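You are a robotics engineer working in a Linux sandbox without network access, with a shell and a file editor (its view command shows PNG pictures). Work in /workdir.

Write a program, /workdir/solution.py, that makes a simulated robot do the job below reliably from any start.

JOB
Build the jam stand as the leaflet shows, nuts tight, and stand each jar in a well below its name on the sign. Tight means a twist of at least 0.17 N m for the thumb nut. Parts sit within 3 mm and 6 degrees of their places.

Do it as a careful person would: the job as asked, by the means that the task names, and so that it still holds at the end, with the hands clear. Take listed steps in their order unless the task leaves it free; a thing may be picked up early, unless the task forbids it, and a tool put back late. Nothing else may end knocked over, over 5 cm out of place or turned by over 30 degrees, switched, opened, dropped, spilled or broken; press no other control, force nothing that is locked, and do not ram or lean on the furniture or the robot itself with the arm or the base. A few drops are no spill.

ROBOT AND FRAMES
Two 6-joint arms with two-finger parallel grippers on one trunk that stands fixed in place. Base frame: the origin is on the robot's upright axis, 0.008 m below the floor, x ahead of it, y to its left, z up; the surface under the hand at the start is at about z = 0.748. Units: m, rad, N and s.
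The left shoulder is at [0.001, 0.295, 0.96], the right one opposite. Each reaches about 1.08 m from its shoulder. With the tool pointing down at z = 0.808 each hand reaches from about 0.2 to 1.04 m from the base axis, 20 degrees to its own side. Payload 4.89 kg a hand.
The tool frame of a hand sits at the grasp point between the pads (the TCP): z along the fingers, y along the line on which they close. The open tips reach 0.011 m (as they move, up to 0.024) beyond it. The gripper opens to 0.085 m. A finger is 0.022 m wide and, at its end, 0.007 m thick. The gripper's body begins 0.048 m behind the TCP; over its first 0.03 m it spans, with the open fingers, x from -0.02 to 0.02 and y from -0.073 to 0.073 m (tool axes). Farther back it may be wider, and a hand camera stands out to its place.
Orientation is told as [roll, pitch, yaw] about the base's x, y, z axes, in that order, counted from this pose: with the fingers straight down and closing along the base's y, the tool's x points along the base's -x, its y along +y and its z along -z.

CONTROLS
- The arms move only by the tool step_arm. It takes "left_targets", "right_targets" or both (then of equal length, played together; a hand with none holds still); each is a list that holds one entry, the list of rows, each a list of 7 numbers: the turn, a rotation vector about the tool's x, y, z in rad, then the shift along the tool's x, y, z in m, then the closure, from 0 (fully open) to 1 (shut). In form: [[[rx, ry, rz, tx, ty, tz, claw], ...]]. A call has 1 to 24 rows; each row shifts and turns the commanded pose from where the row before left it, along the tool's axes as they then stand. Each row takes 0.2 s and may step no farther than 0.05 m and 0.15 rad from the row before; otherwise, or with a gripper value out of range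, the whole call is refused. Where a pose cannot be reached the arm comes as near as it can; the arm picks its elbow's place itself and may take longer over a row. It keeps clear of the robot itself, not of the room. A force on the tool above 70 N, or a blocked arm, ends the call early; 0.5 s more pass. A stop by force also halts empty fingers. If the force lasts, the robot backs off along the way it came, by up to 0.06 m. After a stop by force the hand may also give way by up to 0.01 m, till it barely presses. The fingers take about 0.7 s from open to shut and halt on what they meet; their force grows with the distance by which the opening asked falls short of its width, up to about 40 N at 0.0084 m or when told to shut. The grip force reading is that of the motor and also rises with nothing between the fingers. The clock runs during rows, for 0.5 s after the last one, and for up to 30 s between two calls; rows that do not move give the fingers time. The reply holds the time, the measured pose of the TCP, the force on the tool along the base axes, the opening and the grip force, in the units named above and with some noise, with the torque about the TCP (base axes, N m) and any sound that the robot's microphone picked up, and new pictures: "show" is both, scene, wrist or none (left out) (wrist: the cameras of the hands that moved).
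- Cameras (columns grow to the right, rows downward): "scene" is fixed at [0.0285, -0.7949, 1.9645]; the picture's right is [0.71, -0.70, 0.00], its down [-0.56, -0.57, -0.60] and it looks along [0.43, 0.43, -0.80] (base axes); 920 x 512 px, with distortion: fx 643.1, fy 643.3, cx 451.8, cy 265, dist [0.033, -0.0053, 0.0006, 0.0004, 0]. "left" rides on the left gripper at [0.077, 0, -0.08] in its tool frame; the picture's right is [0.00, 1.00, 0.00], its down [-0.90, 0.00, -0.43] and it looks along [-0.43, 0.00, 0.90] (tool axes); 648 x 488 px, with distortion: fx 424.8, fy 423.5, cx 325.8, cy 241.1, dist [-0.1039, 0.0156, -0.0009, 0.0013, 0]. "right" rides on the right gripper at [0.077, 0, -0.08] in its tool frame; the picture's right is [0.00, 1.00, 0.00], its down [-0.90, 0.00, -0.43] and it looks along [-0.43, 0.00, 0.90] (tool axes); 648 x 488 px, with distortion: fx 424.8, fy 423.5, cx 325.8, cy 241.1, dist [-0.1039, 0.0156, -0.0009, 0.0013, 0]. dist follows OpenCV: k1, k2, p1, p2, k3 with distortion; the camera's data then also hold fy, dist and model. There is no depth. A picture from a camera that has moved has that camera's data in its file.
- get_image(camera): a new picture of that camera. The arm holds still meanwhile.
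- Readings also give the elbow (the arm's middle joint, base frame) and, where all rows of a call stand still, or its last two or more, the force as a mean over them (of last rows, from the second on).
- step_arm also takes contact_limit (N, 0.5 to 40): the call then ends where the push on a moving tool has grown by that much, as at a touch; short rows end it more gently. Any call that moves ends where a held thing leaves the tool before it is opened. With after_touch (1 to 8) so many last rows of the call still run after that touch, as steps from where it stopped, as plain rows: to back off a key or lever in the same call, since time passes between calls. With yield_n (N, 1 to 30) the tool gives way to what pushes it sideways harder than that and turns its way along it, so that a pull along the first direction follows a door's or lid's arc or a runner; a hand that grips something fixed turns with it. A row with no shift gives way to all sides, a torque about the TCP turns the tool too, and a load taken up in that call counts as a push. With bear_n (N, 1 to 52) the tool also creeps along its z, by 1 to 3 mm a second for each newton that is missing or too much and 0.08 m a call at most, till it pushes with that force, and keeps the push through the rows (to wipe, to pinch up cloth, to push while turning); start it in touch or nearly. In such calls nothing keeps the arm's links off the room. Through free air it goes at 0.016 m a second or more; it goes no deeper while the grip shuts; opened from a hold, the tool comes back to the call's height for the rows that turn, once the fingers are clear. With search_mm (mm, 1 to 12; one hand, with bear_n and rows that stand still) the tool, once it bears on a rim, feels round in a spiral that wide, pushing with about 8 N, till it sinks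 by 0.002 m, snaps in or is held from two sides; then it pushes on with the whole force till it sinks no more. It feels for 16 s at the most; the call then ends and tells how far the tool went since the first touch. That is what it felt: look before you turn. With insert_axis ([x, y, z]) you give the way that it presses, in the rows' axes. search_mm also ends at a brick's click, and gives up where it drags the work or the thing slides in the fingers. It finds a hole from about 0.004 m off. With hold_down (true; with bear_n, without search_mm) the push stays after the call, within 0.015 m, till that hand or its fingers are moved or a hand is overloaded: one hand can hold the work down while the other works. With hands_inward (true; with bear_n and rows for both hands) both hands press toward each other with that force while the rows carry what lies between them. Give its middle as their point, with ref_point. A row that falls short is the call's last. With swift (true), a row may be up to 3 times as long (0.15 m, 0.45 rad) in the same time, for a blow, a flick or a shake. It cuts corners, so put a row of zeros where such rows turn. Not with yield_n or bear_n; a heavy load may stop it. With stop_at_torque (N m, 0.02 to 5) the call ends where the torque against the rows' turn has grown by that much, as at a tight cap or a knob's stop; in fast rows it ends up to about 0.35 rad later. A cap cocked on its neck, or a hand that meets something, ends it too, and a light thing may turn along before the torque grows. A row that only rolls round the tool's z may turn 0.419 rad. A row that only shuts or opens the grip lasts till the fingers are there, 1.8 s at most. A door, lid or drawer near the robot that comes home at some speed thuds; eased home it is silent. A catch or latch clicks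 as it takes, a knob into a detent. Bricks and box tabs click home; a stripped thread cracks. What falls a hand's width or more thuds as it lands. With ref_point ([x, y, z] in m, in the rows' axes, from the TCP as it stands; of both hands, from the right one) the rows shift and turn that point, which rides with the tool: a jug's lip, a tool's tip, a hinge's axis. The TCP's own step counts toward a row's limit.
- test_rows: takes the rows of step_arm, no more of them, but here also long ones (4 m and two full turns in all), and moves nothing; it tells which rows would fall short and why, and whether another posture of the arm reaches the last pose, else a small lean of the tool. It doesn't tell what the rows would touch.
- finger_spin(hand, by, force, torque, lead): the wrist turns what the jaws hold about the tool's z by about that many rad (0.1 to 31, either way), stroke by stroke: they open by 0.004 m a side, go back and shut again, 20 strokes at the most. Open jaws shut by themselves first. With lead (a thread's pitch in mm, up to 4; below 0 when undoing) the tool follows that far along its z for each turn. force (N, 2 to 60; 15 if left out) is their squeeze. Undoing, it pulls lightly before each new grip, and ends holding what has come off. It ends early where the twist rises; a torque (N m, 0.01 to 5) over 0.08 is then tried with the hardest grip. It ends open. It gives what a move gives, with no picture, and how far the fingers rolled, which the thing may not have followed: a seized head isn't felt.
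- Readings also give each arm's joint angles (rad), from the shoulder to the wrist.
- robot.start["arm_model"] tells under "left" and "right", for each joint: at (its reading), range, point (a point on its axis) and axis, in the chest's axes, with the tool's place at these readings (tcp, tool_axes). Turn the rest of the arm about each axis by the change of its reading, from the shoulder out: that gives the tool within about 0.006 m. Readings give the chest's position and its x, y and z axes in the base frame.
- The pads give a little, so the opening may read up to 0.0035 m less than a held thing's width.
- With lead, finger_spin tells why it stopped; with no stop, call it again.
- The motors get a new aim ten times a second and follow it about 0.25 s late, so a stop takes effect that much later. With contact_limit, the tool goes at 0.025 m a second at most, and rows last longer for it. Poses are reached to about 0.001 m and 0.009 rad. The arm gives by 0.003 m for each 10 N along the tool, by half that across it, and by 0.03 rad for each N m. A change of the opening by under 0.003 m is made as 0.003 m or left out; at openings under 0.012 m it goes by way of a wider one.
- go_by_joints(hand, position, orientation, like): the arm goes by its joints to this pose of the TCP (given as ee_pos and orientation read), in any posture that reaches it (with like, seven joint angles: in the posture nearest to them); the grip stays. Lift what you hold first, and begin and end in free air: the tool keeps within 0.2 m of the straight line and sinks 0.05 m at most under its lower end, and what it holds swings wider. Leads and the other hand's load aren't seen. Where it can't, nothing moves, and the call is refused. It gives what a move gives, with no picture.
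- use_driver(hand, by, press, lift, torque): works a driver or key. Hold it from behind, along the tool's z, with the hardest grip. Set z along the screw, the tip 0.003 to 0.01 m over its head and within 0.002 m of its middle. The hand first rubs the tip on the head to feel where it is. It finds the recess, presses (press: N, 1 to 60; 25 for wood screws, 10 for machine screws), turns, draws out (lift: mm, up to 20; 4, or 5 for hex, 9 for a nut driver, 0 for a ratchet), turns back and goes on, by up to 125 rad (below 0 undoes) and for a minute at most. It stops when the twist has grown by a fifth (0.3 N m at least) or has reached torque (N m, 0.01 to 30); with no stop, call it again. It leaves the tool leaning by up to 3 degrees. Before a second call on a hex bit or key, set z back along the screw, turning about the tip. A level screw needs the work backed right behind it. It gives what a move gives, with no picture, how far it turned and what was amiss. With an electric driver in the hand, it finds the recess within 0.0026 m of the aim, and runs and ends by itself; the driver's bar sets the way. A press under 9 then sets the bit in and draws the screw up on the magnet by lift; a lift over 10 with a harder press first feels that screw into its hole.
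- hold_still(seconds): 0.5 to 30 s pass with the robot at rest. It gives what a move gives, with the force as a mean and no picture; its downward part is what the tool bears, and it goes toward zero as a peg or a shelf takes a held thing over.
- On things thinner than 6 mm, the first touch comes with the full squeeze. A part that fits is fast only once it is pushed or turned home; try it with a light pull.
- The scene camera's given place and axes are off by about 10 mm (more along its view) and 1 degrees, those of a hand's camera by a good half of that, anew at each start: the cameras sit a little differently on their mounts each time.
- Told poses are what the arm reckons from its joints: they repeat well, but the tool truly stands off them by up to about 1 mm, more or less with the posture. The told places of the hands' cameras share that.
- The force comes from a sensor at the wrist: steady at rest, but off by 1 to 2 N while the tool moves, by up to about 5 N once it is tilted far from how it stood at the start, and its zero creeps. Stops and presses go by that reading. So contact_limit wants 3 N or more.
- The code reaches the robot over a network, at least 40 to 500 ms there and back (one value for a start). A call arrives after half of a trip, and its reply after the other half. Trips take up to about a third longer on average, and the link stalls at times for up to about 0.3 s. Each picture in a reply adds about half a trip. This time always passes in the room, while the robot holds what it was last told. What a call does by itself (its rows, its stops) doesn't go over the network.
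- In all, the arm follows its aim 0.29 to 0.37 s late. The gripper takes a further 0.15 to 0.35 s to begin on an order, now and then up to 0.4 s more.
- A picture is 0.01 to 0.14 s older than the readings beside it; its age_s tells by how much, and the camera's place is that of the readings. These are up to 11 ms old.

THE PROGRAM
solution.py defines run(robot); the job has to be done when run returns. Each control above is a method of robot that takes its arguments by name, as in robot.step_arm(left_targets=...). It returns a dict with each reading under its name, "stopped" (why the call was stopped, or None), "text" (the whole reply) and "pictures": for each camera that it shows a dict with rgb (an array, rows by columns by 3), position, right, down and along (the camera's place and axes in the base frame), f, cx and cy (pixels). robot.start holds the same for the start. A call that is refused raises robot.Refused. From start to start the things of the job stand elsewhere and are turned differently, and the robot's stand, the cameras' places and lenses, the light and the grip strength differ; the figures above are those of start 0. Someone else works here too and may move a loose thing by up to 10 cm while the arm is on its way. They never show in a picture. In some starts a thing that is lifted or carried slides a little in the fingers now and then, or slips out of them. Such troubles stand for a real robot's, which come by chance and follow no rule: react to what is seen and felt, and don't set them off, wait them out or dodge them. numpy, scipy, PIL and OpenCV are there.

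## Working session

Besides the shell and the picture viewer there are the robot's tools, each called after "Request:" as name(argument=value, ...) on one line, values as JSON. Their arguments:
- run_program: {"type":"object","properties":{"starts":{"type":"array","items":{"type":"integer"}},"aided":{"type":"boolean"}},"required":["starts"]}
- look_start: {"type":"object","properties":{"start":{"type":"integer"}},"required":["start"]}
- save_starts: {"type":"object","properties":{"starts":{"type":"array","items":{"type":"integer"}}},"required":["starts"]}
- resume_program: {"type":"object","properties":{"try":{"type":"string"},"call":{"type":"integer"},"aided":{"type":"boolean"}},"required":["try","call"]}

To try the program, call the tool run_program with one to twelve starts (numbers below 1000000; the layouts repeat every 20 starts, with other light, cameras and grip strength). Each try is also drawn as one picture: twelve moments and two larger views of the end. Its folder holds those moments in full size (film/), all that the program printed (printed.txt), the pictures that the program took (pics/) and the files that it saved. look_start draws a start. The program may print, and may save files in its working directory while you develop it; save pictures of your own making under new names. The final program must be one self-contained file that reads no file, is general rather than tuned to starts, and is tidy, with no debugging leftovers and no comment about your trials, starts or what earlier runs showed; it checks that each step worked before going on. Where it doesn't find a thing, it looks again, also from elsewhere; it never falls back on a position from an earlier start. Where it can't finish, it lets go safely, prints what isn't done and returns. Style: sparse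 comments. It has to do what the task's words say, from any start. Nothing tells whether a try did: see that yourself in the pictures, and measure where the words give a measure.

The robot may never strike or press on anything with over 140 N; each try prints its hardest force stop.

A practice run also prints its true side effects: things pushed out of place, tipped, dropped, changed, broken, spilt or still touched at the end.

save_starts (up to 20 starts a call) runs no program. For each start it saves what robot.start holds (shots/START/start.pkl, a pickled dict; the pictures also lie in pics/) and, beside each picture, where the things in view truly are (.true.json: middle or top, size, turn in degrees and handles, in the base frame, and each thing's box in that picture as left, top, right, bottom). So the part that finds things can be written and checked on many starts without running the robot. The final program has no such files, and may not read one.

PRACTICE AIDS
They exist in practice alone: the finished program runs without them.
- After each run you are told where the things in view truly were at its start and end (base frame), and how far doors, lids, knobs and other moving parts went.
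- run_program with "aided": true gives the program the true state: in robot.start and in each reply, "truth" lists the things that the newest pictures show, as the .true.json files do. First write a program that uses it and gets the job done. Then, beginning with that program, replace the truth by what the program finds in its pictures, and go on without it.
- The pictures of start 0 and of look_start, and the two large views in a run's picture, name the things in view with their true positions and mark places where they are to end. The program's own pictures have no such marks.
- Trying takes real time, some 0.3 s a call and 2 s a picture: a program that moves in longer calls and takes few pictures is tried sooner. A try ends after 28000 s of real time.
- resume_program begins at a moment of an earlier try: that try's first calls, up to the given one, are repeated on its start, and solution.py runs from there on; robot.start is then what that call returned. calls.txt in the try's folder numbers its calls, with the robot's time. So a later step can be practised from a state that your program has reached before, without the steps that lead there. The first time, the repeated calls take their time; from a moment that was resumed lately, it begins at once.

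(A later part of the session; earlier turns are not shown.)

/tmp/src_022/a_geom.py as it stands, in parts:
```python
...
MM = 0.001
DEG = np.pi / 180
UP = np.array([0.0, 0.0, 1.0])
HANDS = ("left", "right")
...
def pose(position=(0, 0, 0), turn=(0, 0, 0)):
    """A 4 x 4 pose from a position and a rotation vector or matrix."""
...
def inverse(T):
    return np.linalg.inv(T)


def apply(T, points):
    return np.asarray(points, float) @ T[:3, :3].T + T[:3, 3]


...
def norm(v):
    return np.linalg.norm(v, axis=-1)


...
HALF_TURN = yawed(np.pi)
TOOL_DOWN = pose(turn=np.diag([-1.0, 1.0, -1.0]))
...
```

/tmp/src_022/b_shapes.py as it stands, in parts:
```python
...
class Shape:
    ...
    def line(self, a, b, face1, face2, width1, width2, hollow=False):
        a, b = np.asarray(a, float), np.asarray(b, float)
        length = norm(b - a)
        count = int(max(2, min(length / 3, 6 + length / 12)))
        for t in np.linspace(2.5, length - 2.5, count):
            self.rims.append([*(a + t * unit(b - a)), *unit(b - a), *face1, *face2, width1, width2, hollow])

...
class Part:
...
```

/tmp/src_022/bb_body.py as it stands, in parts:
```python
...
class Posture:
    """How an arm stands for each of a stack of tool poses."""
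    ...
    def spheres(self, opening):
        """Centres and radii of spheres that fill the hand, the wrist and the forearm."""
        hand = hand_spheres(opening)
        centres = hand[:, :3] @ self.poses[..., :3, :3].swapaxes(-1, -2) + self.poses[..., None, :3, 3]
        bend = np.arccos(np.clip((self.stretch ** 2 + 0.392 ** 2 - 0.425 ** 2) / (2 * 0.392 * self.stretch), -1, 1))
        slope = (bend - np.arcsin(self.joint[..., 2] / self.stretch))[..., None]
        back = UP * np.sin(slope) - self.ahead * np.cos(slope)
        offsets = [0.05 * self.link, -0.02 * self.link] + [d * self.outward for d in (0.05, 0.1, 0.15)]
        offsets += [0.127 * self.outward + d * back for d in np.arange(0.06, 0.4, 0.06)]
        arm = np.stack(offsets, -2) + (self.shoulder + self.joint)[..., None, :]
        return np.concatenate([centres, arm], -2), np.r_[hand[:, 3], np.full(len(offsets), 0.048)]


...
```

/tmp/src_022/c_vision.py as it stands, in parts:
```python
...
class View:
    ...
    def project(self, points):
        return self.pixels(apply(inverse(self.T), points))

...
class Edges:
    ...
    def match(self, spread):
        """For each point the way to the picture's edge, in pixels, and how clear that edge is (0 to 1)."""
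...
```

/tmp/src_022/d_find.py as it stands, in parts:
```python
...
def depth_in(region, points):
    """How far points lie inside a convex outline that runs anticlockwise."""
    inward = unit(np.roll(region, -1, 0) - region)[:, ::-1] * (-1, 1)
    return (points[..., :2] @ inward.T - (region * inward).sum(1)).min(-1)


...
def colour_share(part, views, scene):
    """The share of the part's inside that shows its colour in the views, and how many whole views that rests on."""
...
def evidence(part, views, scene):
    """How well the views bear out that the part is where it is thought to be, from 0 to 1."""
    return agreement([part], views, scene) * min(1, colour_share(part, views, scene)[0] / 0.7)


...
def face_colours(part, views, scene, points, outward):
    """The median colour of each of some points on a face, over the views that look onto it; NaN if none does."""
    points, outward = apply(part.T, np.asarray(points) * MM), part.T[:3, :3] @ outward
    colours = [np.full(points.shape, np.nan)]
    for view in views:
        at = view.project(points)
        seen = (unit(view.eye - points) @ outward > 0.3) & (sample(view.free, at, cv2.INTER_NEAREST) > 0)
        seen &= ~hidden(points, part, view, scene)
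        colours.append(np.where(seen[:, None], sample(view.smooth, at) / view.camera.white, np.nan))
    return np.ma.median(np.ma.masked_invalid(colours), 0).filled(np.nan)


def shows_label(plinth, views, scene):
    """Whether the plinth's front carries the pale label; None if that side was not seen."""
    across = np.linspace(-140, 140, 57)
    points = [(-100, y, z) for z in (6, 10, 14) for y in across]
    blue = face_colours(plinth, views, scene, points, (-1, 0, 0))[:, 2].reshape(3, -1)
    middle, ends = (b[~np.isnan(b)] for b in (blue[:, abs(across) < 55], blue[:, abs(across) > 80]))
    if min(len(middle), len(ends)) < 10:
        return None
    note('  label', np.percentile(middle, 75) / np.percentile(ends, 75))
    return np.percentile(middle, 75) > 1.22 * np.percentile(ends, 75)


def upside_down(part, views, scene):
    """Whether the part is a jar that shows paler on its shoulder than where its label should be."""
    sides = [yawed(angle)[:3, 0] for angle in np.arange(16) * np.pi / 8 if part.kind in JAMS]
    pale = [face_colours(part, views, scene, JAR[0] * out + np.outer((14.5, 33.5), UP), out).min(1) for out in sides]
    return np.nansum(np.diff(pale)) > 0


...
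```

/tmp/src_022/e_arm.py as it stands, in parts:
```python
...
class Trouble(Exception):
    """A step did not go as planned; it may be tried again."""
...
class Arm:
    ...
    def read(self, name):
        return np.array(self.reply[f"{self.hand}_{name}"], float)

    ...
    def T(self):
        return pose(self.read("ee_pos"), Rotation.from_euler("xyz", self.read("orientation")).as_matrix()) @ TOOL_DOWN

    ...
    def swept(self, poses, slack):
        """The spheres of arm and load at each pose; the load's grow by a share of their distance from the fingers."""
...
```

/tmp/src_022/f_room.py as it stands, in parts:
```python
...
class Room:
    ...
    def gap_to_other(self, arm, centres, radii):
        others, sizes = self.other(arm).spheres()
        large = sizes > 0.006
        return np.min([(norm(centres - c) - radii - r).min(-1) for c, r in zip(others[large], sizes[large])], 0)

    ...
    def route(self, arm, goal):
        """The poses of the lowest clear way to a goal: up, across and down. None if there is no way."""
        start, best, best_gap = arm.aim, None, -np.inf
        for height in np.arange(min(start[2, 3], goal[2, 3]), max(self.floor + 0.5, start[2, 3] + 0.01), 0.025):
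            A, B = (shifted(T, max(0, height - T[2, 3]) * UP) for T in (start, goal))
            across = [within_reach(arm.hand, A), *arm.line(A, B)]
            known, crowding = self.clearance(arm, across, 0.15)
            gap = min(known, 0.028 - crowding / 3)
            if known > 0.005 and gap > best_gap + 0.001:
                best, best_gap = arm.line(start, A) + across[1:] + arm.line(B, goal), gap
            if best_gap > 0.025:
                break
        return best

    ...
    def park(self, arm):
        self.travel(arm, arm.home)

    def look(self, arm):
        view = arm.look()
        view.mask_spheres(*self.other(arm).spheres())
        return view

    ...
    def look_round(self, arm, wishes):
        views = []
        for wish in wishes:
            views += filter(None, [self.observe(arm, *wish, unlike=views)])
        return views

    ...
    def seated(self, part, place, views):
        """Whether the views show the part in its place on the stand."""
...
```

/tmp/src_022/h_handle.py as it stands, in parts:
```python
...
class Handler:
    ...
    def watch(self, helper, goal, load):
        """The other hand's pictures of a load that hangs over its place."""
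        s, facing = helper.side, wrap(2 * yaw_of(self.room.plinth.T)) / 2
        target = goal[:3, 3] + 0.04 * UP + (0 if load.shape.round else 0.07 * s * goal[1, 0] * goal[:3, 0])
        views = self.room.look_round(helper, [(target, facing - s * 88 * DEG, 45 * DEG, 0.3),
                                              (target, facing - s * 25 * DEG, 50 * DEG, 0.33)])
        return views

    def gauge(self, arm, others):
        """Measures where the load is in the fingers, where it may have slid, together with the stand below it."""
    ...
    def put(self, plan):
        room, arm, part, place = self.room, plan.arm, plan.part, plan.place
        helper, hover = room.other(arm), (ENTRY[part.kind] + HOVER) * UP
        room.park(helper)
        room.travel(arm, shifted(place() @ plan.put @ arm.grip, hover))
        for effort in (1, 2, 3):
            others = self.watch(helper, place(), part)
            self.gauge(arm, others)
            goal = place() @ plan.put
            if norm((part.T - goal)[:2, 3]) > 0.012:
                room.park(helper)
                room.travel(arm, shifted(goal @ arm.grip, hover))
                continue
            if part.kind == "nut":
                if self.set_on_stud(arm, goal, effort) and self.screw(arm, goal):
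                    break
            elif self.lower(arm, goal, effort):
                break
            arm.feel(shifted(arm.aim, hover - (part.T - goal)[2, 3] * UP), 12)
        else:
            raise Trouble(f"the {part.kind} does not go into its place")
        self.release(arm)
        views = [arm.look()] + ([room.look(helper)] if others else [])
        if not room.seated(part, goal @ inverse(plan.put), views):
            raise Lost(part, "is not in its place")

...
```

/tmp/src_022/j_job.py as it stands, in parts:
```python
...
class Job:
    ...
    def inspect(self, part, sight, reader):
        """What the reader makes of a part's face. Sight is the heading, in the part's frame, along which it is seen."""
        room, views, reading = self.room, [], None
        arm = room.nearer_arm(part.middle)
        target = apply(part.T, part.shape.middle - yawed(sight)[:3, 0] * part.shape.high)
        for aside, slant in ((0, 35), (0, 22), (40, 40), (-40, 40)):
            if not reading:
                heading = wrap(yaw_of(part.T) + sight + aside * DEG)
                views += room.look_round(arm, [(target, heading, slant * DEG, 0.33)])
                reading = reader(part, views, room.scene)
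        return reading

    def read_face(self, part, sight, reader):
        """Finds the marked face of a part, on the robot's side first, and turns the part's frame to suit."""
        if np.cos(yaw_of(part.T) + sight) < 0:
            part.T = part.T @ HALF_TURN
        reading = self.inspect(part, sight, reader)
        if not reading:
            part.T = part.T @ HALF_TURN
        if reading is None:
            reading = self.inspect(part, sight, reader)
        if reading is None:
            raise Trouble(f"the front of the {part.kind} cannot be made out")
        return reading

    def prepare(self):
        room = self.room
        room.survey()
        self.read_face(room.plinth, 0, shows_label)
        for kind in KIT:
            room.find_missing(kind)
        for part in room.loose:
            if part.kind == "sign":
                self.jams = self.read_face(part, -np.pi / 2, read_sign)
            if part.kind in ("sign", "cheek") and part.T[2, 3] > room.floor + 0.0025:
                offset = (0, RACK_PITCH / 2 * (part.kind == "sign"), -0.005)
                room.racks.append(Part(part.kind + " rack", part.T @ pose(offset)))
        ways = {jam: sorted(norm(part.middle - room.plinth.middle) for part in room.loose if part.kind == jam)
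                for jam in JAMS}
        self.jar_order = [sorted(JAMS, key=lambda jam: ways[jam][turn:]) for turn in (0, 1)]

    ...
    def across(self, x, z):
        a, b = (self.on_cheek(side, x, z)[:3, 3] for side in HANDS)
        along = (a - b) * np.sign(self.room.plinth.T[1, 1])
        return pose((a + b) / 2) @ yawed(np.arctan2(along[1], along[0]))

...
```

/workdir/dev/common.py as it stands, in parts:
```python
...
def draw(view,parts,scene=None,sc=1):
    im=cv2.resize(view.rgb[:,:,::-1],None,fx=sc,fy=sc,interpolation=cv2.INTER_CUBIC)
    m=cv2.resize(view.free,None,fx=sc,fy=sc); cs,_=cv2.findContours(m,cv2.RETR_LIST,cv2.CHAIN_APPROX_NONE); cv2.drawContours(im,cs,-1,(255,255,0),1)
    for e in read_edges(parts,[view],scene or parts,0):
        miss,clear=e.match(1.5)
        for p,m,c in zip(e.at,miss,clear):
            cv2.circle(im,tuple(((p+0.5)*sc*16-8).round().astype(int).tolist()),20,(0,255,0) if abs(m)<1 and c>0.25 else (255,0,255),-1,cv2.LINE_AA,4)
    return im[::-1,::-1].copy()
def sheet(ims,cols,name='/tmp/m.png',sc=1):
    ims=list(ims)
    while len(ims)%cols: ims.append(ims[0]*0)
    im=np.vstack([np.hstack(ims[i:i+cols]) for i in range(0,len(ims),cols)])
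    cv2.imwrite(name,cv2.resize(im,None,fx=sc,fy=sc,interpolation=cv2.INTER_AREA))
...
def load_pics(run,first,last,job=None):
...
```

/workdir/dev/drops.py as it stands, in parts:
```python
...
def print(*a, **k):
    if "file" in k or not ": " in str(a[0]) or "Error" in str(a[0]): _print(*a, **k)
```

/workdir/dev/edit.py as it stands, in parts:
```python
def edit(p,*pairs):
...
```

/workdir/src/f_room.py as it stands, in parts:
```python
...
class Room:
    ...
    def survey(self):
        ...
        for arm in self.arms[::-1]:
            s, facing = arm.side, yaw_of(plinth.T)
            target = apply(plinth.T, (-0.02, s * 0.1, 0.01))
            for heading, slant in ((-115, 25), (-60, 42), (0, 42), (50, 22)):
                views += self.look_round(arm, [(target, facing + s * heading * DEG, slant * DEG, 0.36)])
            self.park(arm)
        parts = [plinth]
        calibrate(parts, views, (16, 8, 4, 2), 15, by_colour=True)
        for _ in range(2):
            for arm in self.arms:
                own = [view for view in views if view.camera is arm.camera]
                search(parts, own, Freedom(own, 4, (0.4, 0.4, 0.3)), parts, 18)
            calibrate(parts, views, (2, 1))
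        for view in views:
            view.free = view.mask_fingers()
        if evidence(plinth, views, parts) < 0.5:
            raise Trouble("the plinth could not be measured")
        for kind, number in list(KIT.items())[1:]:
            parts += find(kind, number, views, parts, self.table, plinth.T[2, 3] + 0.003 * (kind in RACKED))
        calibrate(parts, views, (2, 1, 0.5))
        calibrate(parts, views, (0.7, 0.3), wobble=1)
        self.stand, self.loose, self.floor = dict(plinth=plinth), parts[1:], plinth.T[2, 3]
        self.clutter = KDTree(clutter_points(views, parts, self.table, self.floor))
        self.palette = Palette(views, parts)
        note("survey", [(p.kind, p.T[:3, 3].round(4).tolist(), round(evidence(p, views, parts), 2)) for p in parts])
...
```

View /tmp/m.png

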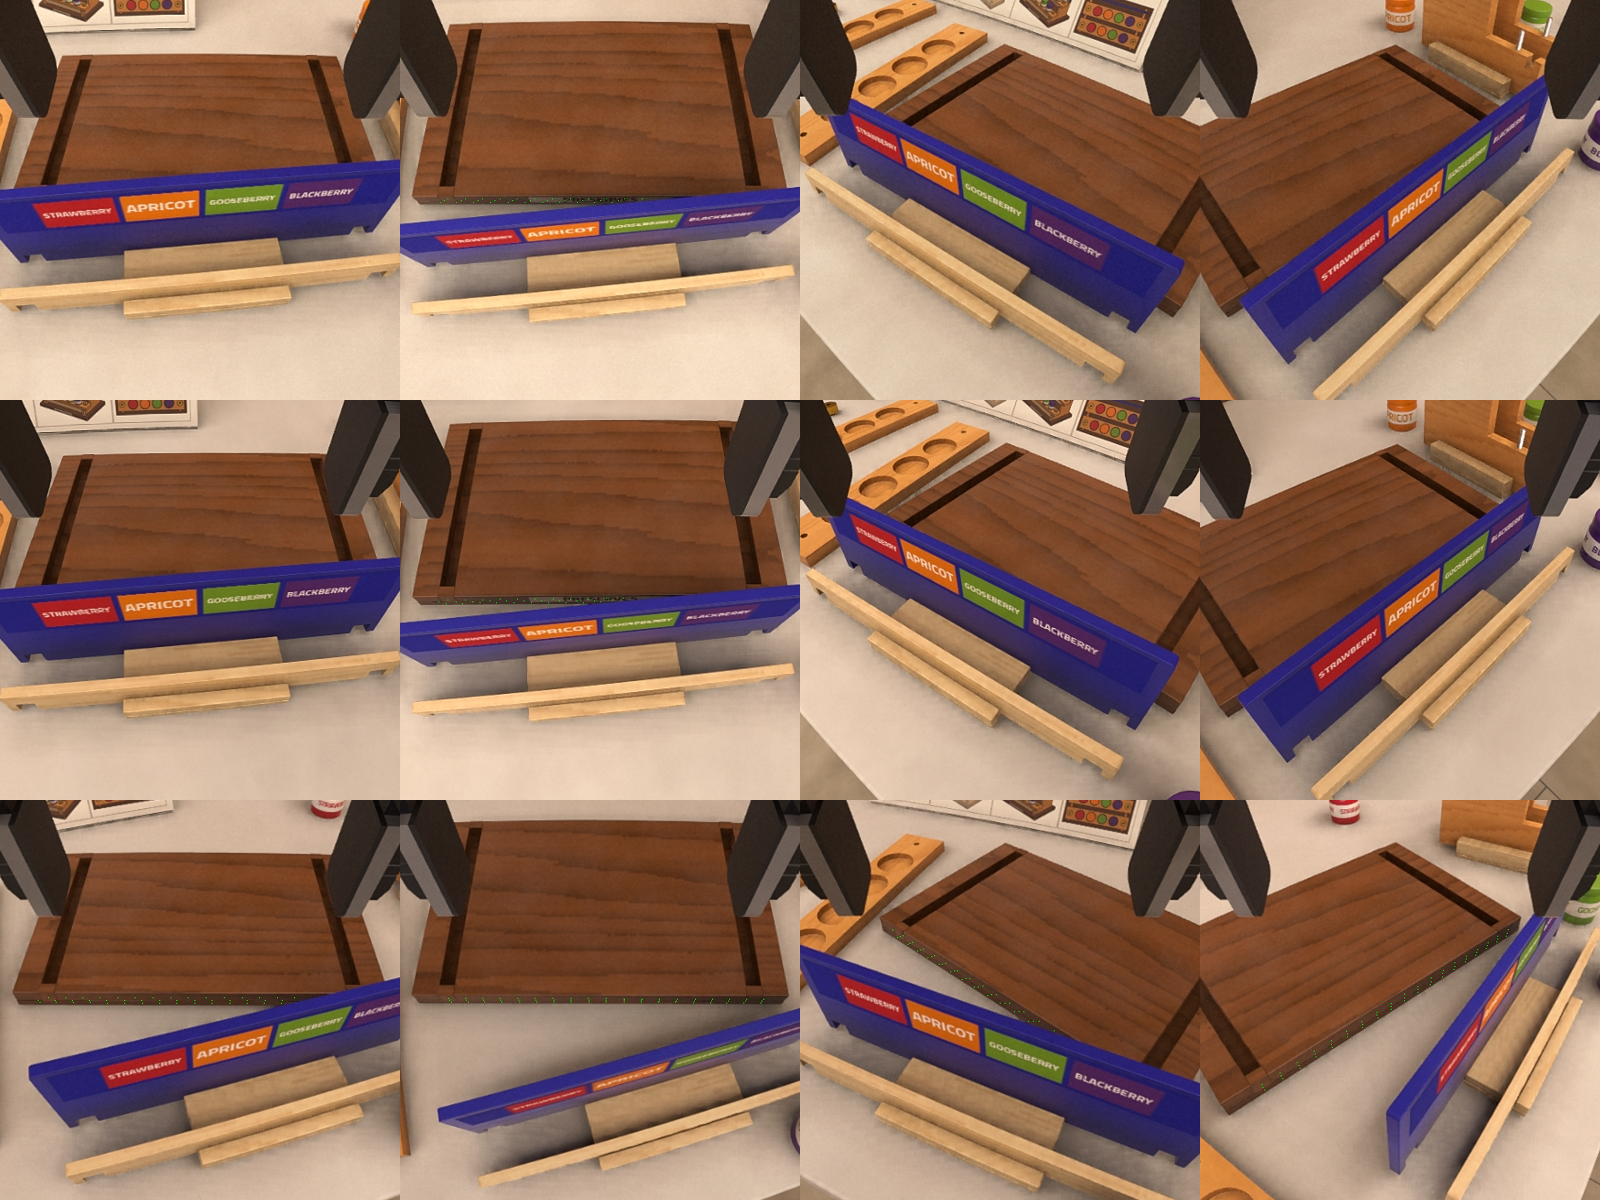

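```bash
cd /workdir && python - <<'E'
from dev.edit import edit
edit('src/d_find.py',
(('    across = np.linspace(-140, 140, 57)','def upside_down'),'''    points = list(itertools.product([-100], (-70, -67, -64, -56, -53, -50, 70, 67, 64, 56, 53, 50), (7, 9, 11, 13)))
    green = face_colours(plinth, views, scene, points, (-1, 0, 0))[:, 1].reshape(2, 2, -1)
    ratios = (green[:, 1] / (green[:, 0] + 0.001))[~np.isnan(green).any(1)]
    note('  label', len(ratios), np.median(np.r_[ratios, 1]))
    return np.median(ratios) > 1.22 if len(ratios) >= 8 else None


'''),
("carries the pale label; None if that side was not seen.","turns paler where the label's ends should be; None if these were not seen."),
('@ outward > 0.3)','@ outward > 0.2)'))
edit('src/j_job.py',
('((0, 35), (0, 22), (40, 40), (-40, 40))','((0, 35), (0, 22), (0, 14), (50, 35), (-50, 35))'),
('slant * DEG, 0.33)])','slant * DEG, 0.29)])'),
(('''        reading = self.inspect(part, sight, reader)
        if not reading:''','    def prepare'),'''        for _ in range(2):
            reading = self.inspect(part, sight, reader)
            if not reading:
                part.T = part.T @ HALF_TURN
            if reading is not None:
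                return reading
        raise Trouble(f"the front of the {part.kind} cannot be made out")

'''))
E
cat > /tmp/j9.py <<'E'
exec(open('/workdir/dev/common.py').read())
note=lambda *a: print('%d:%.2f'%a[1:],end=' ')
for run in sys.argv[1:]:
    job,views=load_pics(run,1,80); p=job.room.plinth
    if p.T[0,0]<0: p.T=p.T@HALF_TURN
    print(run[-2:],end=' ')
    for v in views[20:24]+[views[0],views[6],views[1],views[7]]: shows_label(p,[v],job.room.parts)
    print()
E
python /tmp/j9.py runs/022_start76 runs/020_start56 runs/019_start{4,14}; awk '$1>=283 && $1<=300' runs/022_start80/trace.txt | cut -c1-330; ls runs/022_start80/v02[89]*
```

```text
76 0:1.00 12:1.60 0:1.00 0:1.00 24:1.26 24:1.29 0:1.00 0:1.00 
56 0:1.00 12:1.55 0:1.00 0:1.00 24:1.11 24:1.34 0:1.00 0:1.00 
t4 24:1.00 24:0.97 12:0.92 24:1.02 24:0.98 16:1.04 24:1.00 0:1.00 
14 3:2.76 24:2.02 0:1.00 0:1.00 24:2.01 24:1.98 24:1.56 24:1.36 
283 step_arm right 740.0 {'right_targets': 2} [0.6974, -0.2415, 0.8624] [0.002, 0.009, 0.178] [-0.6, 0.2, 0.2] [-0.03, -0.07, 0.02] 0.0245 
284 step_arm right 741.7 {'right_targets': 5} [0.6986, -0.2422, 0.8607] [0.002, 0.011, 0.178] [-0.2, -0.8, 0.3] [0.09, 0.0, 0.01] 0.0245 
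285 step_arm right 743.4 {'right_targets': 5} [0.6988, -0.2422, 0.8583] [0.002, 0.009, 0.178] [-0.1, -0.2, 0.9] [-0.01, 0.01, 0.02] 0.0245 
286 step_arm right 745.1 {'right_targets': 5} [0.6988, -0.2422, 0.8583] [0.002, 0.011, 0.178] [-0.1, -0.3, 1.1] [0.02, 0.01, 0.01] 0.0245 
287 step_arm right 746.8 {'right_targets': 5} [0.6988, -0.2422, 0.8583] [0.002, 0.009, 0.178] [-0.2, -0.4, 0.9] [0.04, -0.01, 0.01] 0.0245 
288 step_arm right 748.5 {'right_targets': 5} [0.6988, -0.2422, 0.8583] [0.002, 0.009, 0.178] [-0.1, -0.4, 1.3] [0.02, 0.0, 0.02] 0.0245 
289 step_arm right 750.1 {'right_targets': 5} [0.6988, -0.2422, 0.8583] [0.002, 0.009, 0.178] [-0.2, -0.5, 1.0] [0.05, -0.01, 0.01] 0.0245 
290 step_arm right 751.8 {'right_targets': 5} [0.6988, -0.2422, 0.8583] [0.002, 0.009, 0.178] [-0.2, -0.3, 1.0] [0.02, 0.01, 0.02] 0.0245 
291 step_arm right 753.5 {'right_targets': 5} [0.6988, -0.2422, 0.8583] [0.002, 0.009, 0.178] [-0.1, -0.4, 0.9] [0.04, 0.01, 0.01] 0.0245 
292 step_arm right 755.2 {'right_targets': 5} [0.6988, -0.2422, 0.8583] [0.002, 0.009, 0.178] [-0.4, -0.2, 1.1] [0.0, -0.03, 0.02] 0.0245 
293 step_arm right 756.9 {'right_targets': 5} [0.6988, -0.2422, 0.8583] [0.002, 0.009, 0.178] [0.0, -0.1, 0.8] [0.0, 0.02, 0.02] 0.0245 
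294 step_arm right 758.5 {'right_targets': 5} [0.6988, -0.2422, 0.8583] [0.002, 0.009, 0.178] [-0.3, -0.4, 1.0] [0.04, -0.03, 0.01] 0.0245 
295 step_arm right 760.2 {'right_targets': 5} [0.6988, -0.2422, 0.8583] [0.002, 0.009, 0.178] [0.0, -0.3, 1.1] [0.02, 0.03, 0.02] 0.0245 
296 step_arm right 762.7 {'right_targets': 9, 'contact_limit': 12} [0.6986, -0.2423, 0.8808] [0.0, 0.017, 0.178] [-1.1, -0.8, -0.5] [0.1, -0.14, 0.01] 0.0245 
297 step_arm left 766.3 {'left_targets': 14} [0.6703, -0.1035, 0.993] [-0.001, -0.55, -1.36] [0.3, -2.1, 0.6] [0.35, -0.01, 0.04] 0.0853 
299 step_arm left 770.0 {'left_targets': 14} [0.4688, -0.1827, 1.0261] [-0.003, -0.634, -0.258] [-0.2, -1.2, 0.4] [0.17, 0.0, 0.12] 0.0853 
runs/022_start80/v0282_nut.jpg
```

```bash
cd /workdir && awk '$1>=272 && $1<=283' runs/022_start80/trace.txt | cut -c1-250; sed -n 283,290p runs/022_start80/calls.txt | cut -c1-400; awk '$1>=301 && $1<=316' runs/022_start80/trace.txt | cut -c1-200; awk '$1>=236 && $1<=252' runs/022_start80/trace.txt | cut -c1-200
```

```text
272 step_arm right 711.8 {'right_targets': 16, 'contact_limit': 6} [0.5487, 0.2819, 0.7732] [-0.002, 0.003, 0.808] [-0.7, -0.2, 0.8] [0.01, -0.09, 0.01] 0.0325 
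273 step_arm right 713.3 {'right_targets': 2} [0.5487, 0.2819, 0.7732] [-0.002, 0.003, 0.808] [-0.7, -0.3, 1.0] [0.04, -0.09, 0.01] 0.0245 
274 step_arm right 715.3 {'right_targets': 7, 'contact_limit': 15} [0.5489, 0.2819, 0.7871] [-0.002, 0.003, 0.808] [0.0, -0.8, -0.6] [0.1, 0.03, -0.01] 0.0245 
275 step_arm right 721.0 {'right_targets': 24} [0.5656, 0.0833, 0.7859] [-0.002, 0.005, 0.464] [-0.6, 0.1, -0.1] [-0.02, -0.05, -0.01] 0.0245 
276 step_arm right 726.5 {'right_targets': 24} [0.6459, -0.1946, 0.8699] [-0.005, 0.0, 0.265] [-1.0, -0.5, 0.4] [0.06, -0.11, 0.01] 0.0245 
277 step_arm right 729.0 {'right_targets': 8} [0.6985, -0.2455, 0.8817] [0.002, 0.002, 0.178] [0.0, -0.4, 0.4] [0.04, 0.03, -0.01] 0.0245 
278 step_arm left 734.5 {'left_targets': 24} [0.6708, -0.1034, 0.9931] [-0.002, -0.551, -1.356] [0.2, -2.3, 0.5] [0.37, 0.0, 0.07] 0.0853 
280 step_arm left 738.2 {'left_targets': 14} [0.4684, -0.1825, 1.0257] [-0.004, -0.639, -0.255] [-0.6, -0.9, 1.2] [0.17, 0.04, 0.12] 0.0853 
283 step_arm right 740.0 {'right_targets': 2} [0.6974, -0.2415, 0.8624] [0.002, 0.009, 0.178] [-0.6, 0.2, 0.2] [-0.03, -0.07, 0.02] 0.0245 
283 740.0 s step_arm
284 741.7 s step_arm
285 743.4 s step_arm
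286 745.1 s step_arm
287 746.8 s step_arm
288 748.5 s step_arm
289 750.1 s step_arm
290 751.8 s step_arm
302 step_arm right 771.9 {'right_targets': 2} [0.6975, -0.2414, 0.8629] [0.0, 0.017, 0.178] [-0.3, -1.0, 1.0] [0.15, -0.04, 0.01] 0.0245 
303 step_arm right 773.6 {'right_targets': 5} [0.6988, -0.2421, 0.8606] [0.0, 0.017, 0.178] [-1.2, -1.5, 0.8] [0.18, -0.17, 0.02] 0.0245 
304 step_arm right 775.3 {'right_targets': 5} [0.6988, -0.2421, 0.8596] [0.0, 0.017, 0.178] [-0.6, -0.9, 0.4] [0.1, -0.07, 0.03] 0.0245 
305 step_arm right 777.0 {'right_targets': 5} [0.6988, -0.2421, 0.8596] [0.0, 0.017, 0.178] [-0.6, -0.9, 0.4] [0.11, -0.08, 0.02] 0.0245 
306 step_arm right 778.7 {'right_targets': 5} [0.6988, -0.2421, 0.8596] [0.0, 0.017, 0.178] [-0.5, -0.5, 0.3] [0.05, -0.06, 0.03] 0.0245 
307 step_arm right 780.4 {'right_targets': 5} [0.6988, -0.2421, 0.8596] [0.0, 0.017, 0.178] [-0.6, -0.7, 0.3] [0.08, -0.07, 0.03] 0.0245 
308 step_arm right 782.0 {'right_targets': 5} [0.6988, -0.2421, 0.8596] [0.0, 0.017, 0.178] [-0.7, -0.7, 0.5] [0.08, -0.08, 0.02] 0.0245 
309 step_arm right 783.7 {'right_targets': 5} [0.6988, -0.2421, 0.8596] [0.0, 0.017, 0.178] [-0.5, -0.8, 0.4] [0.09, -0.06, 0.03] 0.0245 
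310 step_arm right 785.4 {'right_targets': 5} [0.6988, -0.2421, 0.8596] [0.0, 0.017, 0.178] [-0.7, -0.6, 0.4] [0.07, -0.09, 0.03] 0.0245 
311 step_arm right 787.1 {'right_targets': 5} [0.6988, -0.2421, 0.8596] [0.0, 0.017, 0.178] [-0.6, -0.7, 0.3] [0.08, -0.08, 0.02] 0.0245 
312 step_arm right 788.8 {'right_targets': 5} [0.6988, -0.2421, 0.8596] [0.0, 0.017, 0.178] [-0.6, -0.8, 0.5] [0.09, -0.06, 0.02] 0.0245 
313 step_arm right 790.5 {'right_targets': 5} [0.6988, -0.2421, 0.8596] [0.0, 0.017, 0.178] [-0.5, -0.6, 0.4] [0.06, -0.05, 0.03] 0.0245 
314 step_arm right 792.2 {'right_targets': 5} [0.6988, -0.2421, 0.8596] [0.0, 0.017, 0.178] [-0.6, -0.6, 0.2] [0.07, -0.07, 0.03] 0.0245 
315 step_arm right 794.7 {'right_targets': 9, 'contact_limit': 12} [0.6989, -0.2423, 0.8807] [0.0, 0.017, 0.178] [0.3, -1.8, -0.7] [0.26, 0.05, 0.01] 0.0245 
316 step_arm left 798.2 {'left_targets': 14} [0.6702, -0.1031, 0.9926] [-0.002, -0.553, -1.352] [-0.4, -2.1, 1.0] [0.36, -0.08, 0.1] 0.0853 
237 step_arm left 478.1 {'left_targets': 14} [0.4788, 0.0589, 0.9944] [-0.002, -0.639, -0.255] [-0.1, -1.2, 0.3] [0.17, 0.01, 0.12] 0.0853 
240 step_arm right 480.0 {'right_targets': 2} [0.6528, 0.0144, 0.862] [0.002, 0.016, 0.441] [-0.3, -0.5, 0.0] [0.07, -0.04, 0.03] 0.0248 
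241 step_arm right 481.7 {'right_targets': 5} [0.6534, 0.0134, 0.8608] [0.002, 0.016, 0.441] [-0.6, -0.5, -0.2] [0.06, -0.07, 0.03] 0.0248 
242 step_arm right 483.4 {'right_targets': 5} [0.6521, 0.0143, 0.8586] [0.002, 0.016, 0.441] [-0.6, -0.9, -0.8] [0.13, -0.07, 0.02] 0.0248 
243 step_arm right 485.1 {'right_targets': 5} [0.6532, 0.0133, 0.8576] [0.002, 0.016, 0.441] [-0.9, -1.0, -0.4] [0.12, -0.11, 0.02] 0.0248 
244 step_arm right 486.8 {'right_targets': 5} [0.6532, 0.0135, 0.8552] [0.002, 0.016, 0.441] [-0.8, -0.8, -0.6] [0.1, -0.1, 0.01] 0.0248 
245 step_arm right 488.5 {'right_targets': 5} [0.6531, 0.0134, 0.8543] [0.002, 0.017, 0.441] [-0.7, 0.1, 0.2] [-0.05, -0.09, 0.01] 0.0248 
246 step_arm right 490.1 {'right_targets': 5} [0.6531, 0.0135, 0.8543] [0.002, 0.016, 0.441] [-0.8, -0.1, 3.0] [-0.04, -0.11, 0.02] 0.0248 
247 step_arm right 492.2 {'right_targets': 7} [0.654, 0.0105, 0.8571] [0.002, 0.016, 0.441] [-0.3, -1.0, 0.1] [0.12, -0.04, 0.01] 0.0248 
248 step_arm right 493.9 {'right_targets': 5} [0.6541, 0.0105, 0.8559] [0.002, 0.016, 0.441] [-0.7, -1.0, -0.3] [0.12, -0.09, 0.0] 0.0248 
249 step_arm right 495.6 {'right_targets': 5} [0.6541, 0.0105, 0.8549] [0.002, 0.016, 0.441] [-1.1, -1.0, -0.1] [0.13, -0.15, 0.01] 0.0248 
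250 step_arm right 497.3 {'right_targets': 5} [0.654, 0.0105, 0.8533] [0.002, 0.017, 0.441] [-0.7, -0.8, -0.5] [0.1, -0.11, 0.03] 0.0248 
251 step_arm right 498.9 {'right_targets': 5} [0.6537, 0.0108, 0.8523] [0.002, 0.017, 0.441] [-0.6, -0.5, 0.5] [0.05, -0.01, 0.01] 0.0248 
252 step_arm right 500.6 {'right_targets': 5} [0.6537, 0.0109, 0.8523] [0.002, 0.016, 0.441] [-1.2, -0.7, 5.0] [0.01, -0.01, 0.02] 0.0248 
```

```bash
cd /workdir && cat > dev/t15.py <<'E'
exec(open('/workdir/dev/common.py').read())
import re
def trace(run):
    cur={}
    for l in open(run+'/trace.txt'):
        m=re.match(r"(\d+) (\w+) (\w+) \S+ (\{.*?\}) (\[.*?\]) (\[.*?\]) (\[.*?\]) (\[.*?\]) (\S+) ?(.*)",l)
        if not m: continue
        cur=dict(cur); cur[m[3]]=(pose(eval(m[5]),Rotation.from_euler('xyz',eval(m[6])).as_matrix())@TOOL_DOWN,float(m[9]))
        yield int(m[1]),m[3],eval(m[4]),cur,eval(m[7]),m[10]
def gap(cur):
    (a,ra),(b,rb)=[Posture(h,cur[h][0]).spheres(cur[h][1]) for h in HANDS]
    g=norm(a[:,None]-b)-ra[:,None]-rb; i,j=np.unravel_index(g.argmin(),g.shape)
    return g[i,j],(apply(inverse(cur['left'][0]),a[i])/MM).round(),(apply(inverse(cur['right'][0]),b[j])/MM).round()
if __name__=='__main__':
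  for run in sys.argv[1:]:
    prev=None; still=0
    for n,h,kw,cur,f,txt in trace(run):
        if len(cur)<2: continue
        if 'other arm' in txt: print(run[5:],n,'MSG',*gap(cur))
        same=prev and norm(prev[h][0][:3,3]-cur[h][0][:3,3])<0.00015 and kw.get(h+'_targets')==5 and abs(f[2]-pf[2])<1
        still=still+1 if same else 0
        if still==4: print(run[5:],n,'STILL',*gap(cur))
        prev=cur; pf=f
E
python dev/t15.py runs/0{18,19,20,21,22}_start* | cut -c1-150 | awk 'NR<=12 || NR%4==0'
```

```text
021_start59 1146 MSG 0.0010833316921515998 [ -8. -46.   7.] [ -20. -118. -242.]
021_start59 1152 MSG 0.0014825112423205167 [ -8. -46.   7.] [ -20. -118. -242.]
021_start59 1158 MSG 0.0009810698300707146 [ -8. -46.   7.] [ -20. -118. -242.]
021_start59 1164 MSG 0.0011641010095147647 [ -8. -46.   7.] [ -20. -118. -242.]
021_start59 1170 MSG 0.00113850841817692 [ -8. -46.   7.] [ -20. -118. -242.]
021_start59 1176 MSG 0.0017197947102887204 [ -8. -46.   7.] [ -20. -118. -242.]
021_start59 1182 MSG 0.0009421609530824299 [ -8. -46.   7.] [ -20. -118. -242.]
021_start59 1188 MSG 0.0016204275626265016 [ -8. -46.   7.] [ -20. -118. -242.]
022_start80 289 STILL 0.08749407620667611 [ -8. -46.   7.] [ 119.   13. -242.]
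022_start80 308 STILL 0.08968056717646868 [ -8. -46.   7.] [ 119.   13. -242.]
022_start80 327 STILL 0.09076461665940784 [ -8. -46.   7.] [ 119.   13. -242.]
022_start80 347 STILL 0.09085169136777181 [ -8. -46.   7.] [ 119.   13. -242.]
022_start80 425 STILL 0.09161889895225094 [ -8. -46.   7.] [ 119.   13. -242.]
022_start80 502 STILL 0.09127751564365653 [ -8. -46.   7.] [ 119.   13. -242.]
```

```bash
cd /workdir && cat > /tmp/j10.py <<'E'
__name__='x'
exec(open('/workdir/dev/t15.py').read())
def full(h,T,o):
    p=Posture(h,T); c,r=p.spheres(o)
    bend = np.arccos(np.clip((p.stretch ** 2 + 0.392 ** 2 - 0.425 ** 2) / (2 * 0.392 * p.stretch), -1, 1))
    slope = (bend - np.arcsin(p.joint[2] / p.stretch)); back = UP * np.sin(slope) - p.ahead * np.cos(slope)
    elbow=p.shoulder+p.joint+0.392*back
    ex=list(np.linspace(p.shoulder-0.138*p.outward,elbow,8))+[elbow+d*p.outward for d in (0.06,0.127)]
    return np.vstack([c,ex]),np.r_[r,[0.055]*len(ex)]
def gap2(cur):
    (a,ra),(b,rb)=[full(h,*cur[h]) for h in HANDS]
    g=norm(a[:,None]-b)-ra[:,None]-rb; i,j=np.unravel_index(g.argmin(),g.shape)
    return round(float(g[i,j]),3),int(i-len(a)),int(j-len(b))
for run in sys.argv[1:]:
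    gs=[(gap2(cur),n) for n,h,kw,cur,f,txt in trace(run) if len(cur)==2]
    print(run[5:],sorted(gs)[0],[g for g in gs if g[1] in (289,308,327)] if '80' in run else '')
E
python /tmp/j10.py runs/0{19,22}_start*
```

```text
019_start1 ((0.035, -25, -20), 120) 
019_start12 ((0.045, -30, -25), 325) 
019_start14 ((0.037, -25, -20), 126) 
019_start3 ((0.045, -30, -25), 371) 
019_start4 ((0.043, -20, -23), 824) 
019_start5 ((0.046, -30, -23), 238) 
019_start6 ((0.045, -30, -23), 278) 
019_start7 ((0.033, -25, -20), 231) 
022_start62 ((0.046, -20, -62), 622) 
022_start69 ((0.046, -63, -20), 845) 
022_start71 ((0.047, -63, -20), 634) 
022_start73 ((0.053, -20, -62), 368) 
022_start75 ((0.051, -63, -20), 524) 
022_start76 ((0.056, -63, -20), 207) 
022_start78 ((0.04, -20, -62), 85) 
022_start80 ((0.047, -25, -20), 127) [((0.051, -29, -4), 289), ((0.051, -29, -4), 308), ((0.051, -29, -4), 327)]
```

```bash
cd /workdir && python - <<'E'
from dev.edit import edit
edit('src/bb_body.py',
('that fill the hand, the wrist and the forearm."""','that fill the hand and the arm; the robot keeps a wide berth round the upper arm."""'),
('''        return np.concatenate([centres, arm], -2), np.r_[hand[:, 3], np.full(len(offsets), 0.048)]
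''','''        upper = np.linspace(-0.138 * self.outward, self.joint + 0.392 * back, 7, axis=-2)[..., 2:, :] + self.shoulder
        return np.concatenate([centres, arm, upper], -2), np.r_[hand[:, 3], [0.048] * len(offsets), [0.085] * 5]
'''))
edit('src/f_room.py',
('''            gap = min(known, 0.028 - crowding / 3)
            if known > 0.005 and gap > best_gap + 0.001:
                best, best_gap = arm.line(start, A) + across[1:] + arm.line(B, goal), gap
''','''            way = arm.line(start, A) + across[1:] + arm.line(B, goal)
            gap = min(known, 0.028 - crowding / 3, self.gap_to_other(arm, *arm.swept(way, 0)).min() + 0.005)
            if known > 0.005 and gap > best_gap + 0.001:
                best, best_gap = way, gap
'''))
edit('src/h_handle.py',
('''            others = self.watch(helper, place(), part)
            self.gauge(arm, others)
            goal = place() @ plan.put
            if norm((part.T - goal)[:2, 3]) > 0.012:
                room.park(helper)
''','''            self.gauge(arm, self.watch(helper, place(), part))
            goal = place() @ plan.put
            astray = norm((part.T - goal)[:2, 3]) > 0.012
            if astray or effort > 1:
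                room.park(helper)
            if astray:
'''),
('''        views = [arm.look()] + ([room.look(helper)] if others else [])
        if not room.seated(part, goal @ inverse(plan.put), views):''','''        if not room.seated(part, goal @ inverse(plan.put), [arm.look(), room.look(helper)]):'''),
('''        views = self.room.look_round(helper, [(target, facing - s * 88 * DEG, 45 * DEG, 0.3),
                                              (target, facing - s * 25 * DEG, 50 * DEG, 0.33)])
        return views
''','''        return self.room.look_round(helper, [(target, facing - s * 88 * DEG, 45 * DEG, 0.3),
                                             (target, facing - s * 25 * DEG, 50 * DEG, 0.33)])
'''))
E
grep -B4 -A6 "^!!" runs/022_start{62,71,73,76}/log.txt | grep -v "     \. " | sed 's/runs.022_start//; s/.log.txt//' | cut -c1-170; python dev/ins.py rail,sign runs/022_* | cut -c1-200
```

```text
62--- upper left nut call 384 cpu 46
62-== nut left cost 9.7 tilt 0 [ 0.    0.   26.93]  t 1234.9
62-pick nut left evidence 0.97 [-0.32 -0.21 -0.01]
62-  closed 0.0 [ 0.   0.6 -0.5 -0.1  0.   0. ] 16.9
62:!! upper left nut the nut was not between the fingers
62-  found 410 nut [0.768, 0.502, 0.749] [-0.  0.  1.] 0.97
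62--- upper left nut 410 call 410 cpu 54
62-== nut left cost 9.8 tilt 0 [ 0.    0.   26.93]  t 1348.0
62-pick nut left evidence 0.97 [ 0.03 -0.04  0.03]
62-  closed 0.0243 [ 0.3   0.   -0.2  -0.02  0.06 -0.01] 21.0
62-  stand [ 0.48 -0.11] 0.9502
--
71--- upper right nut call 404 cpu 48
71-== nut left cost 35.7 tilt 8 [ 1.8   0.   28.23] relay t 1279.4
71-pick nut left evidence 1.00 [-0.24  0.67  0.03]
71-  closed 0.0252 [ 0.5  -1.3   1.2   0.22  0.05 -0.03] 44.3
71:!! upper right nut the nut slipped out of the fingers
71-  found 431 nut [0.813, 0.277, 0.739] [0. 0. 1.] 0.90
71--- upper right nut 431 call 431 cpu 57
71-== nut left cost 35.7 tilt 8 [ 1.8   0.   28.23] relay t 1342.6
71-pick nut left evidence 0.95 [-0.39 -0.01  0.18]
71-  closed 0.0249 [ 0.9  -0.8   0.6   0.15  0.12 -0.04] 43.9
71--- upper right nut 443 call 443 cpu 57
--
73-  placed [ 0.29  0.29 -0.06] ev 0.98 0.98
73--- lower apricot jar call 734 cpu 99
73:!! lower apricot jar no apricot is to be seen
73-  found 798 apricot [0.439, -0.192, 0.765] [-0.  0.  1.] 0.73
73--- lower apricot jar 798 call 798 cpu 125
73-== apricot right cost 1.2 tilt 8 [ 1.53  0.   37.28]  t 2362.6
73-pick apricot right evidence 1.00 [ 0.03 -0.01 -0.  ]
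73-  closed 0.0429 [-2.2  -0.2  -0.6   0.01 -0.25 -0.02] 28.3
73-  stand [ 0.41 -0.28] 0.939
--
73-  placed [-0.43  0.43 -0.14] ev 0.95 0.95
73--- lower blackberry jar call 896 cpu 132
73-== blackberry right cost 2.0 tilt -16 [-3.02  0.   38.15]  t 2577.3
73-pick blackberry right evidence 0.00 [ 4.95 -8.33  0.05]
73:!! lower blackberry jar the blackberry is not where it was
73-  found 918 blackberry [0.654, -0.571, 0.765] [ 0. -0.  1.] 0.99
73--- lower blackberry jar 918 call 918 cpu 139
73-== blackberry right cost 2.0 tilt -16 [-3.02  0.   38.15]  t 2633.0
73-pick blackberry right evidence 0.98 [ 0.19  0.19 -0.17]
73-  closed 0.0423 [-0.7   0.   -0.8  -0.05 -0.12 -0.01] 28.7
73-  stand [ 0.18 -0.09] 0.97
--
76--- lower left nut call 267 cpu 41
76-== nut left cost 10.0 tilt 0 [ 0.    0.   26.93]  t 642.9
76-pick nut left evidence 0.97 [ 0.78 -0.37  0.14]
76-  closed 0.0 [ 0.    0.8  -0.3  -0.11 -0.01  0.01] 19.1
76:!! lower left nut the nut was not between the fingers
76-  found 293 nut [0.554, 0.074, 0.752] [ 0. -0.  1.] 0.98
76--- lower left nut 293 call 293 cpu 49
76-== nut left cost 9.9 tilt 0 [ 0.    0.   26.93]  t 715.4
76-pick nut left evidence 1.00 [0.24 0.23 0.1 ]
76-  closed 0.0244 [ 0.4   0.8   0.8  -0.06  0.05  0.02] 23.4
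76-  stand [-0.06 -0.21] 0.9537
022_start62 [rail | a18.7.. b11.0 [sign |
022_start69 [rail | [sign | a12.6.. a6.7
022_start71 [rail | a16.0. [sign |
022_start73 [rail | [sign |
022_start75 [rail | b11.4.. [sign |
022_start76 [rail | a18.5. b8.8..... a8.1. b7.4 [sign | a18.8 b8.8...
022_start78 [rail | a15.6........ [sign | b24.1 a17.8.......... a16.0. b13.6.....
022_start80 [rail |
```

```bash
cd /workdir && grep "find apricot\|find nut" runs/022_start73/log.txt | head -20; ls runs/022_start73/close_*; cat > /tmp/j11.py <<'E'
exec(open('/workdir/dev/common.py').read())
job,views=load_pics('runs/022_start73',1,60); r=job.room; p=Part('apricot',pose((0.439,-0.191,r.floor)))
print(r.table.round(2).tolist(),depth_in(r.table,p.middle))
ims=[]
for v in views[:20]:
    a=v.project(p.middle)
    if (a>0).all() and (a<v.size).all():
        print(evidence(p,[v],r.scene),colour_share(p,[v],r.scene)); ims.append(draw(v,[p],r.scene))
sheet(ims,3,sc=0.8)
E
python /tmp/j11.py;  grep -A75 "^-- sign" runs/022_start78/log.txt | cut -c1-120 | grep -v "held at" | head -52
```

```text
  find apricot [ 0.69 -0.37  0.76] 0.98
  find nut [0.58 0.43 0.75] 0.98
  find nut [0.63 0.44 0.75] 0.97
  find nut [0.43 0.47 0.75] 0.7
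  find nut [0.4  0.23 0.75] 0.21
runs/022_start73/close_114.pkl
runs/022_start73/close_606.pkl
runs/022_start73/close_798.pkl
runs/022_start73/close_918.pkl
[[1.15, -0.48], [1.13, -0.27], [1.1, 0.0], [0.85, 0.67], [0.83, 0.69], [0.77, 0.69], [0.47, 0.66], [0.32, 0.64], [0.43, -0.36], [0.47, -0.75], [0.66, -0.73], [0.75, -0.72], [1.07, -0.68], [1.09, -0.66], [1.15, -0.52]] 0.02760785148990713
0.5232820976491863 (np.float64(0.39071729957805906), 0.6583333333333333)
0.376023486317604 (np.float64(0.2746606334841629), 0.65)
0.0822354915992371 (np.float64(0.061319073083778965), 0.6416666666666667)
0.23734898728405115 (np.float64(0.17860511293124848), 0.6583333333333333)
0.06535525220646328 (np.float64(0.05017596782302665), 0.65)
0.10816048030933988 (np.float64(0.07893413775766718), 0.65)
0.19530062024809927 (np.float64(0.14112044817927172), 0.5833333333333334)
-- sign call 481 cpu 54
== sign left cost 4.4 tilt -24 [ 5.45  0.   75.76]  t 1487.6
pick sign left evidence 1.00 [-2.21  0.97  0.2 ]
  closed 0.0081 [ 0.3   2.    1.2  -0.15  0.14 -0.01] 33.8
  stand [ 1.28 -0.15] 0.8545
  gauge 3 slid [-0.27 -1.2  -3.19] [-0.5  -0.09 -0.56] ev [0.64 0.84] 0.83
     . [ 0.11  0.44 31.89] [ 0.17 -0.09  0.33] [ 0.02  0.01 -0.01]
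     . [ 0.04  0.13 30.59] [-0.25  0.18  0.43] [-0.02 -0.05  0.  ]
     . [-0.16  0.12 29.39] [-0.2  -0.42  0.23] [ 0.06 -0.02 -0.03]
     . [-0.28  0.41 27.89] [-0.42 -0.23 -0.37] [ 0.04 -0.02 -0.02]
     . [-0.26  0.11 26.19] [-0.62 -0.15  0.13] [ 0.01 -0.09 -0.02]
     . [-0.57  0.   24.53] [ 0.11 -0.49  0.83] [ 0.06  0.03 -0.01]
     . [-0.5  -0.06 24.06] [ 0.52 -0.66  2.73] [ 0.08  0.1  -0.04]
     . [-0.69  1.08 23.01] [ 0.57 -0.05 -0.17] [ 0.    0.03 -0.02]
     . [-0.68  0.88 21.71] [ 0.41 -0.57  0.03] [ 0.05 -0.01 -0.04]
     . [-0.47  0.7  20.41] [ 0.3  -0.38 -0.47] [ 0.04  0.03 -0.04]
     . [-0.56  0.7  19.01] [-0.29 -0.53  0.13] [ 0.06 -0.03 -0.04]
     . [ 0.15  0.93 17.84] [-0.8  -0.47  2.33] [ 0.03 -0.26 -0.05]
     . [-0.55  1.67 17.57] [-0.73 -1.26  3.03] [ 0.04 -0.28 -0.05]
     . [-0.66  1.43 17.79] [-1.04  0.02  1.63] [-0.01 -0.24 -0.02]
     . [ 0.21  0.6  17.49] [-0.67  0.45  2.33] [-0.06 -0.23  0.01]
     . [ 0.2   1.31 17.71] [-2.31 -0.39  2.53] [-0.   -0.15 -0.05]
     . [ 0.09  1.4  17.41] [-0.95  0.12  2.33] [-0.05 -0.18  0.  ]
     . [-0.22  2.81 17.41] [-0.8  -0.47  1.23] [ 0.07 -0.18 -0.03]
     . [-1.55  1.08 17.23] [-0.62 -0.15  0.83] [-0.01 -0.16 -0.03]
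     . [-0.31 -0.53 17.23] [-0.91 -0.27  0.83] [-0.   -0.12 -0.03]
     . [-0.14 -0.24 16.48] [-2.29 -0.69  3.33] [ 0.   -0.33 -0.07]
     . [ 0.07  1.11 17.44] [-4.49 -0.77  2.43] [-0.11 -0.19 -0.12]
     . [-0.19  1.27 16.37] [-2.82 -0.33  2.23] [ 0.02 -0.24 -0.03]
     . [-0.07  3.29 15.97] [-1.01 -0.38  2.23] [ 0.01 -0.14 -0.05]
     . [-0.88  1.2  16.17] [ 2.3  -0.31  0.53] [ 0.04 -0.19 -0.03]
     . [-0.45 -1.34 15.43] [-0.54  0.06  0.23] [ 0.   -0.06  0.01]
     . [-0.7  -1.45 14.45] [-0.46  0.26  0.93] [-0.03  0.04  0.02]
     . [-0.99 -1.42 13.59] [-0.14  0.09  2.03] [-0.01  0.22  0.01]
     . [-0.73 -0.39 13.41] [ 0.41 -0.47  2.93] [-0.01  0.29 -0.1 ]
     . [-0.95 -1.23 13.67] [ 2.38 -0.01  2.93] [ 0.03  0.22 -0.04]
     . [-0.91 -1.83 13.31] [1.19 1.   2.83] [-0.05  0.35  0.04]
     . [ 0.29 -1.63 14.14] [-0.52 -0.14  4.03] [ 0.    0.08 -0.02]
     . [-0.71 -1.11 13.29] [1.11 0.79 2.43] [-0.05  0.29  0.  ]
     . [-1.2   0.39 12.43] [ 0.05 -1.   -0.47] [-0.06  0.08 -0.13]
     . [-0.61  0.03 11.11] [ 0.29 -0.28 -0.07] [-0.1  -0.04 -0.07]
     . [-0.71  0.17  9.61] [ 0.05  0.2  -0.07] [-0.13 -0.04 -0.03]
     . [-0.98 -0.27  8.11] [-0.42 -0.13  0.53] [-0.07 -0.1  -0.05]
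     . [-0.61  0.08  5.81] [-0.1  -0.41  0.23] [-0.05 -0.08 -0.06]
     . [-0.56  0.34  5.32] [ 1.93 -1.95  0.73] [-0.1  -0.08 -0.25]
     . [-0.59  0.27  3.31] [-0.12 -0.11  0.03] [ 0.01 -0.06 -0.04]
     . [-0.55  0.1   2.52] [ 1.79 -1.46  1.23] [-0.1  -0.   -0.07]
     . [-0.99  0.18  1.67] [3.03 0.55 3.33] [ 0.08  0.21 -0.12]
  placed [-0.02  0.41  0.01] ev 1.00 1.00
-- upper blackberry jar call 550 cpu 56
== blackberry right cost 1.3 tilt -8 [-1.53  0.   37.28]  t 1741.8
pick blackberry right evidence 1.00 [0.99 0.29 0.04]
```

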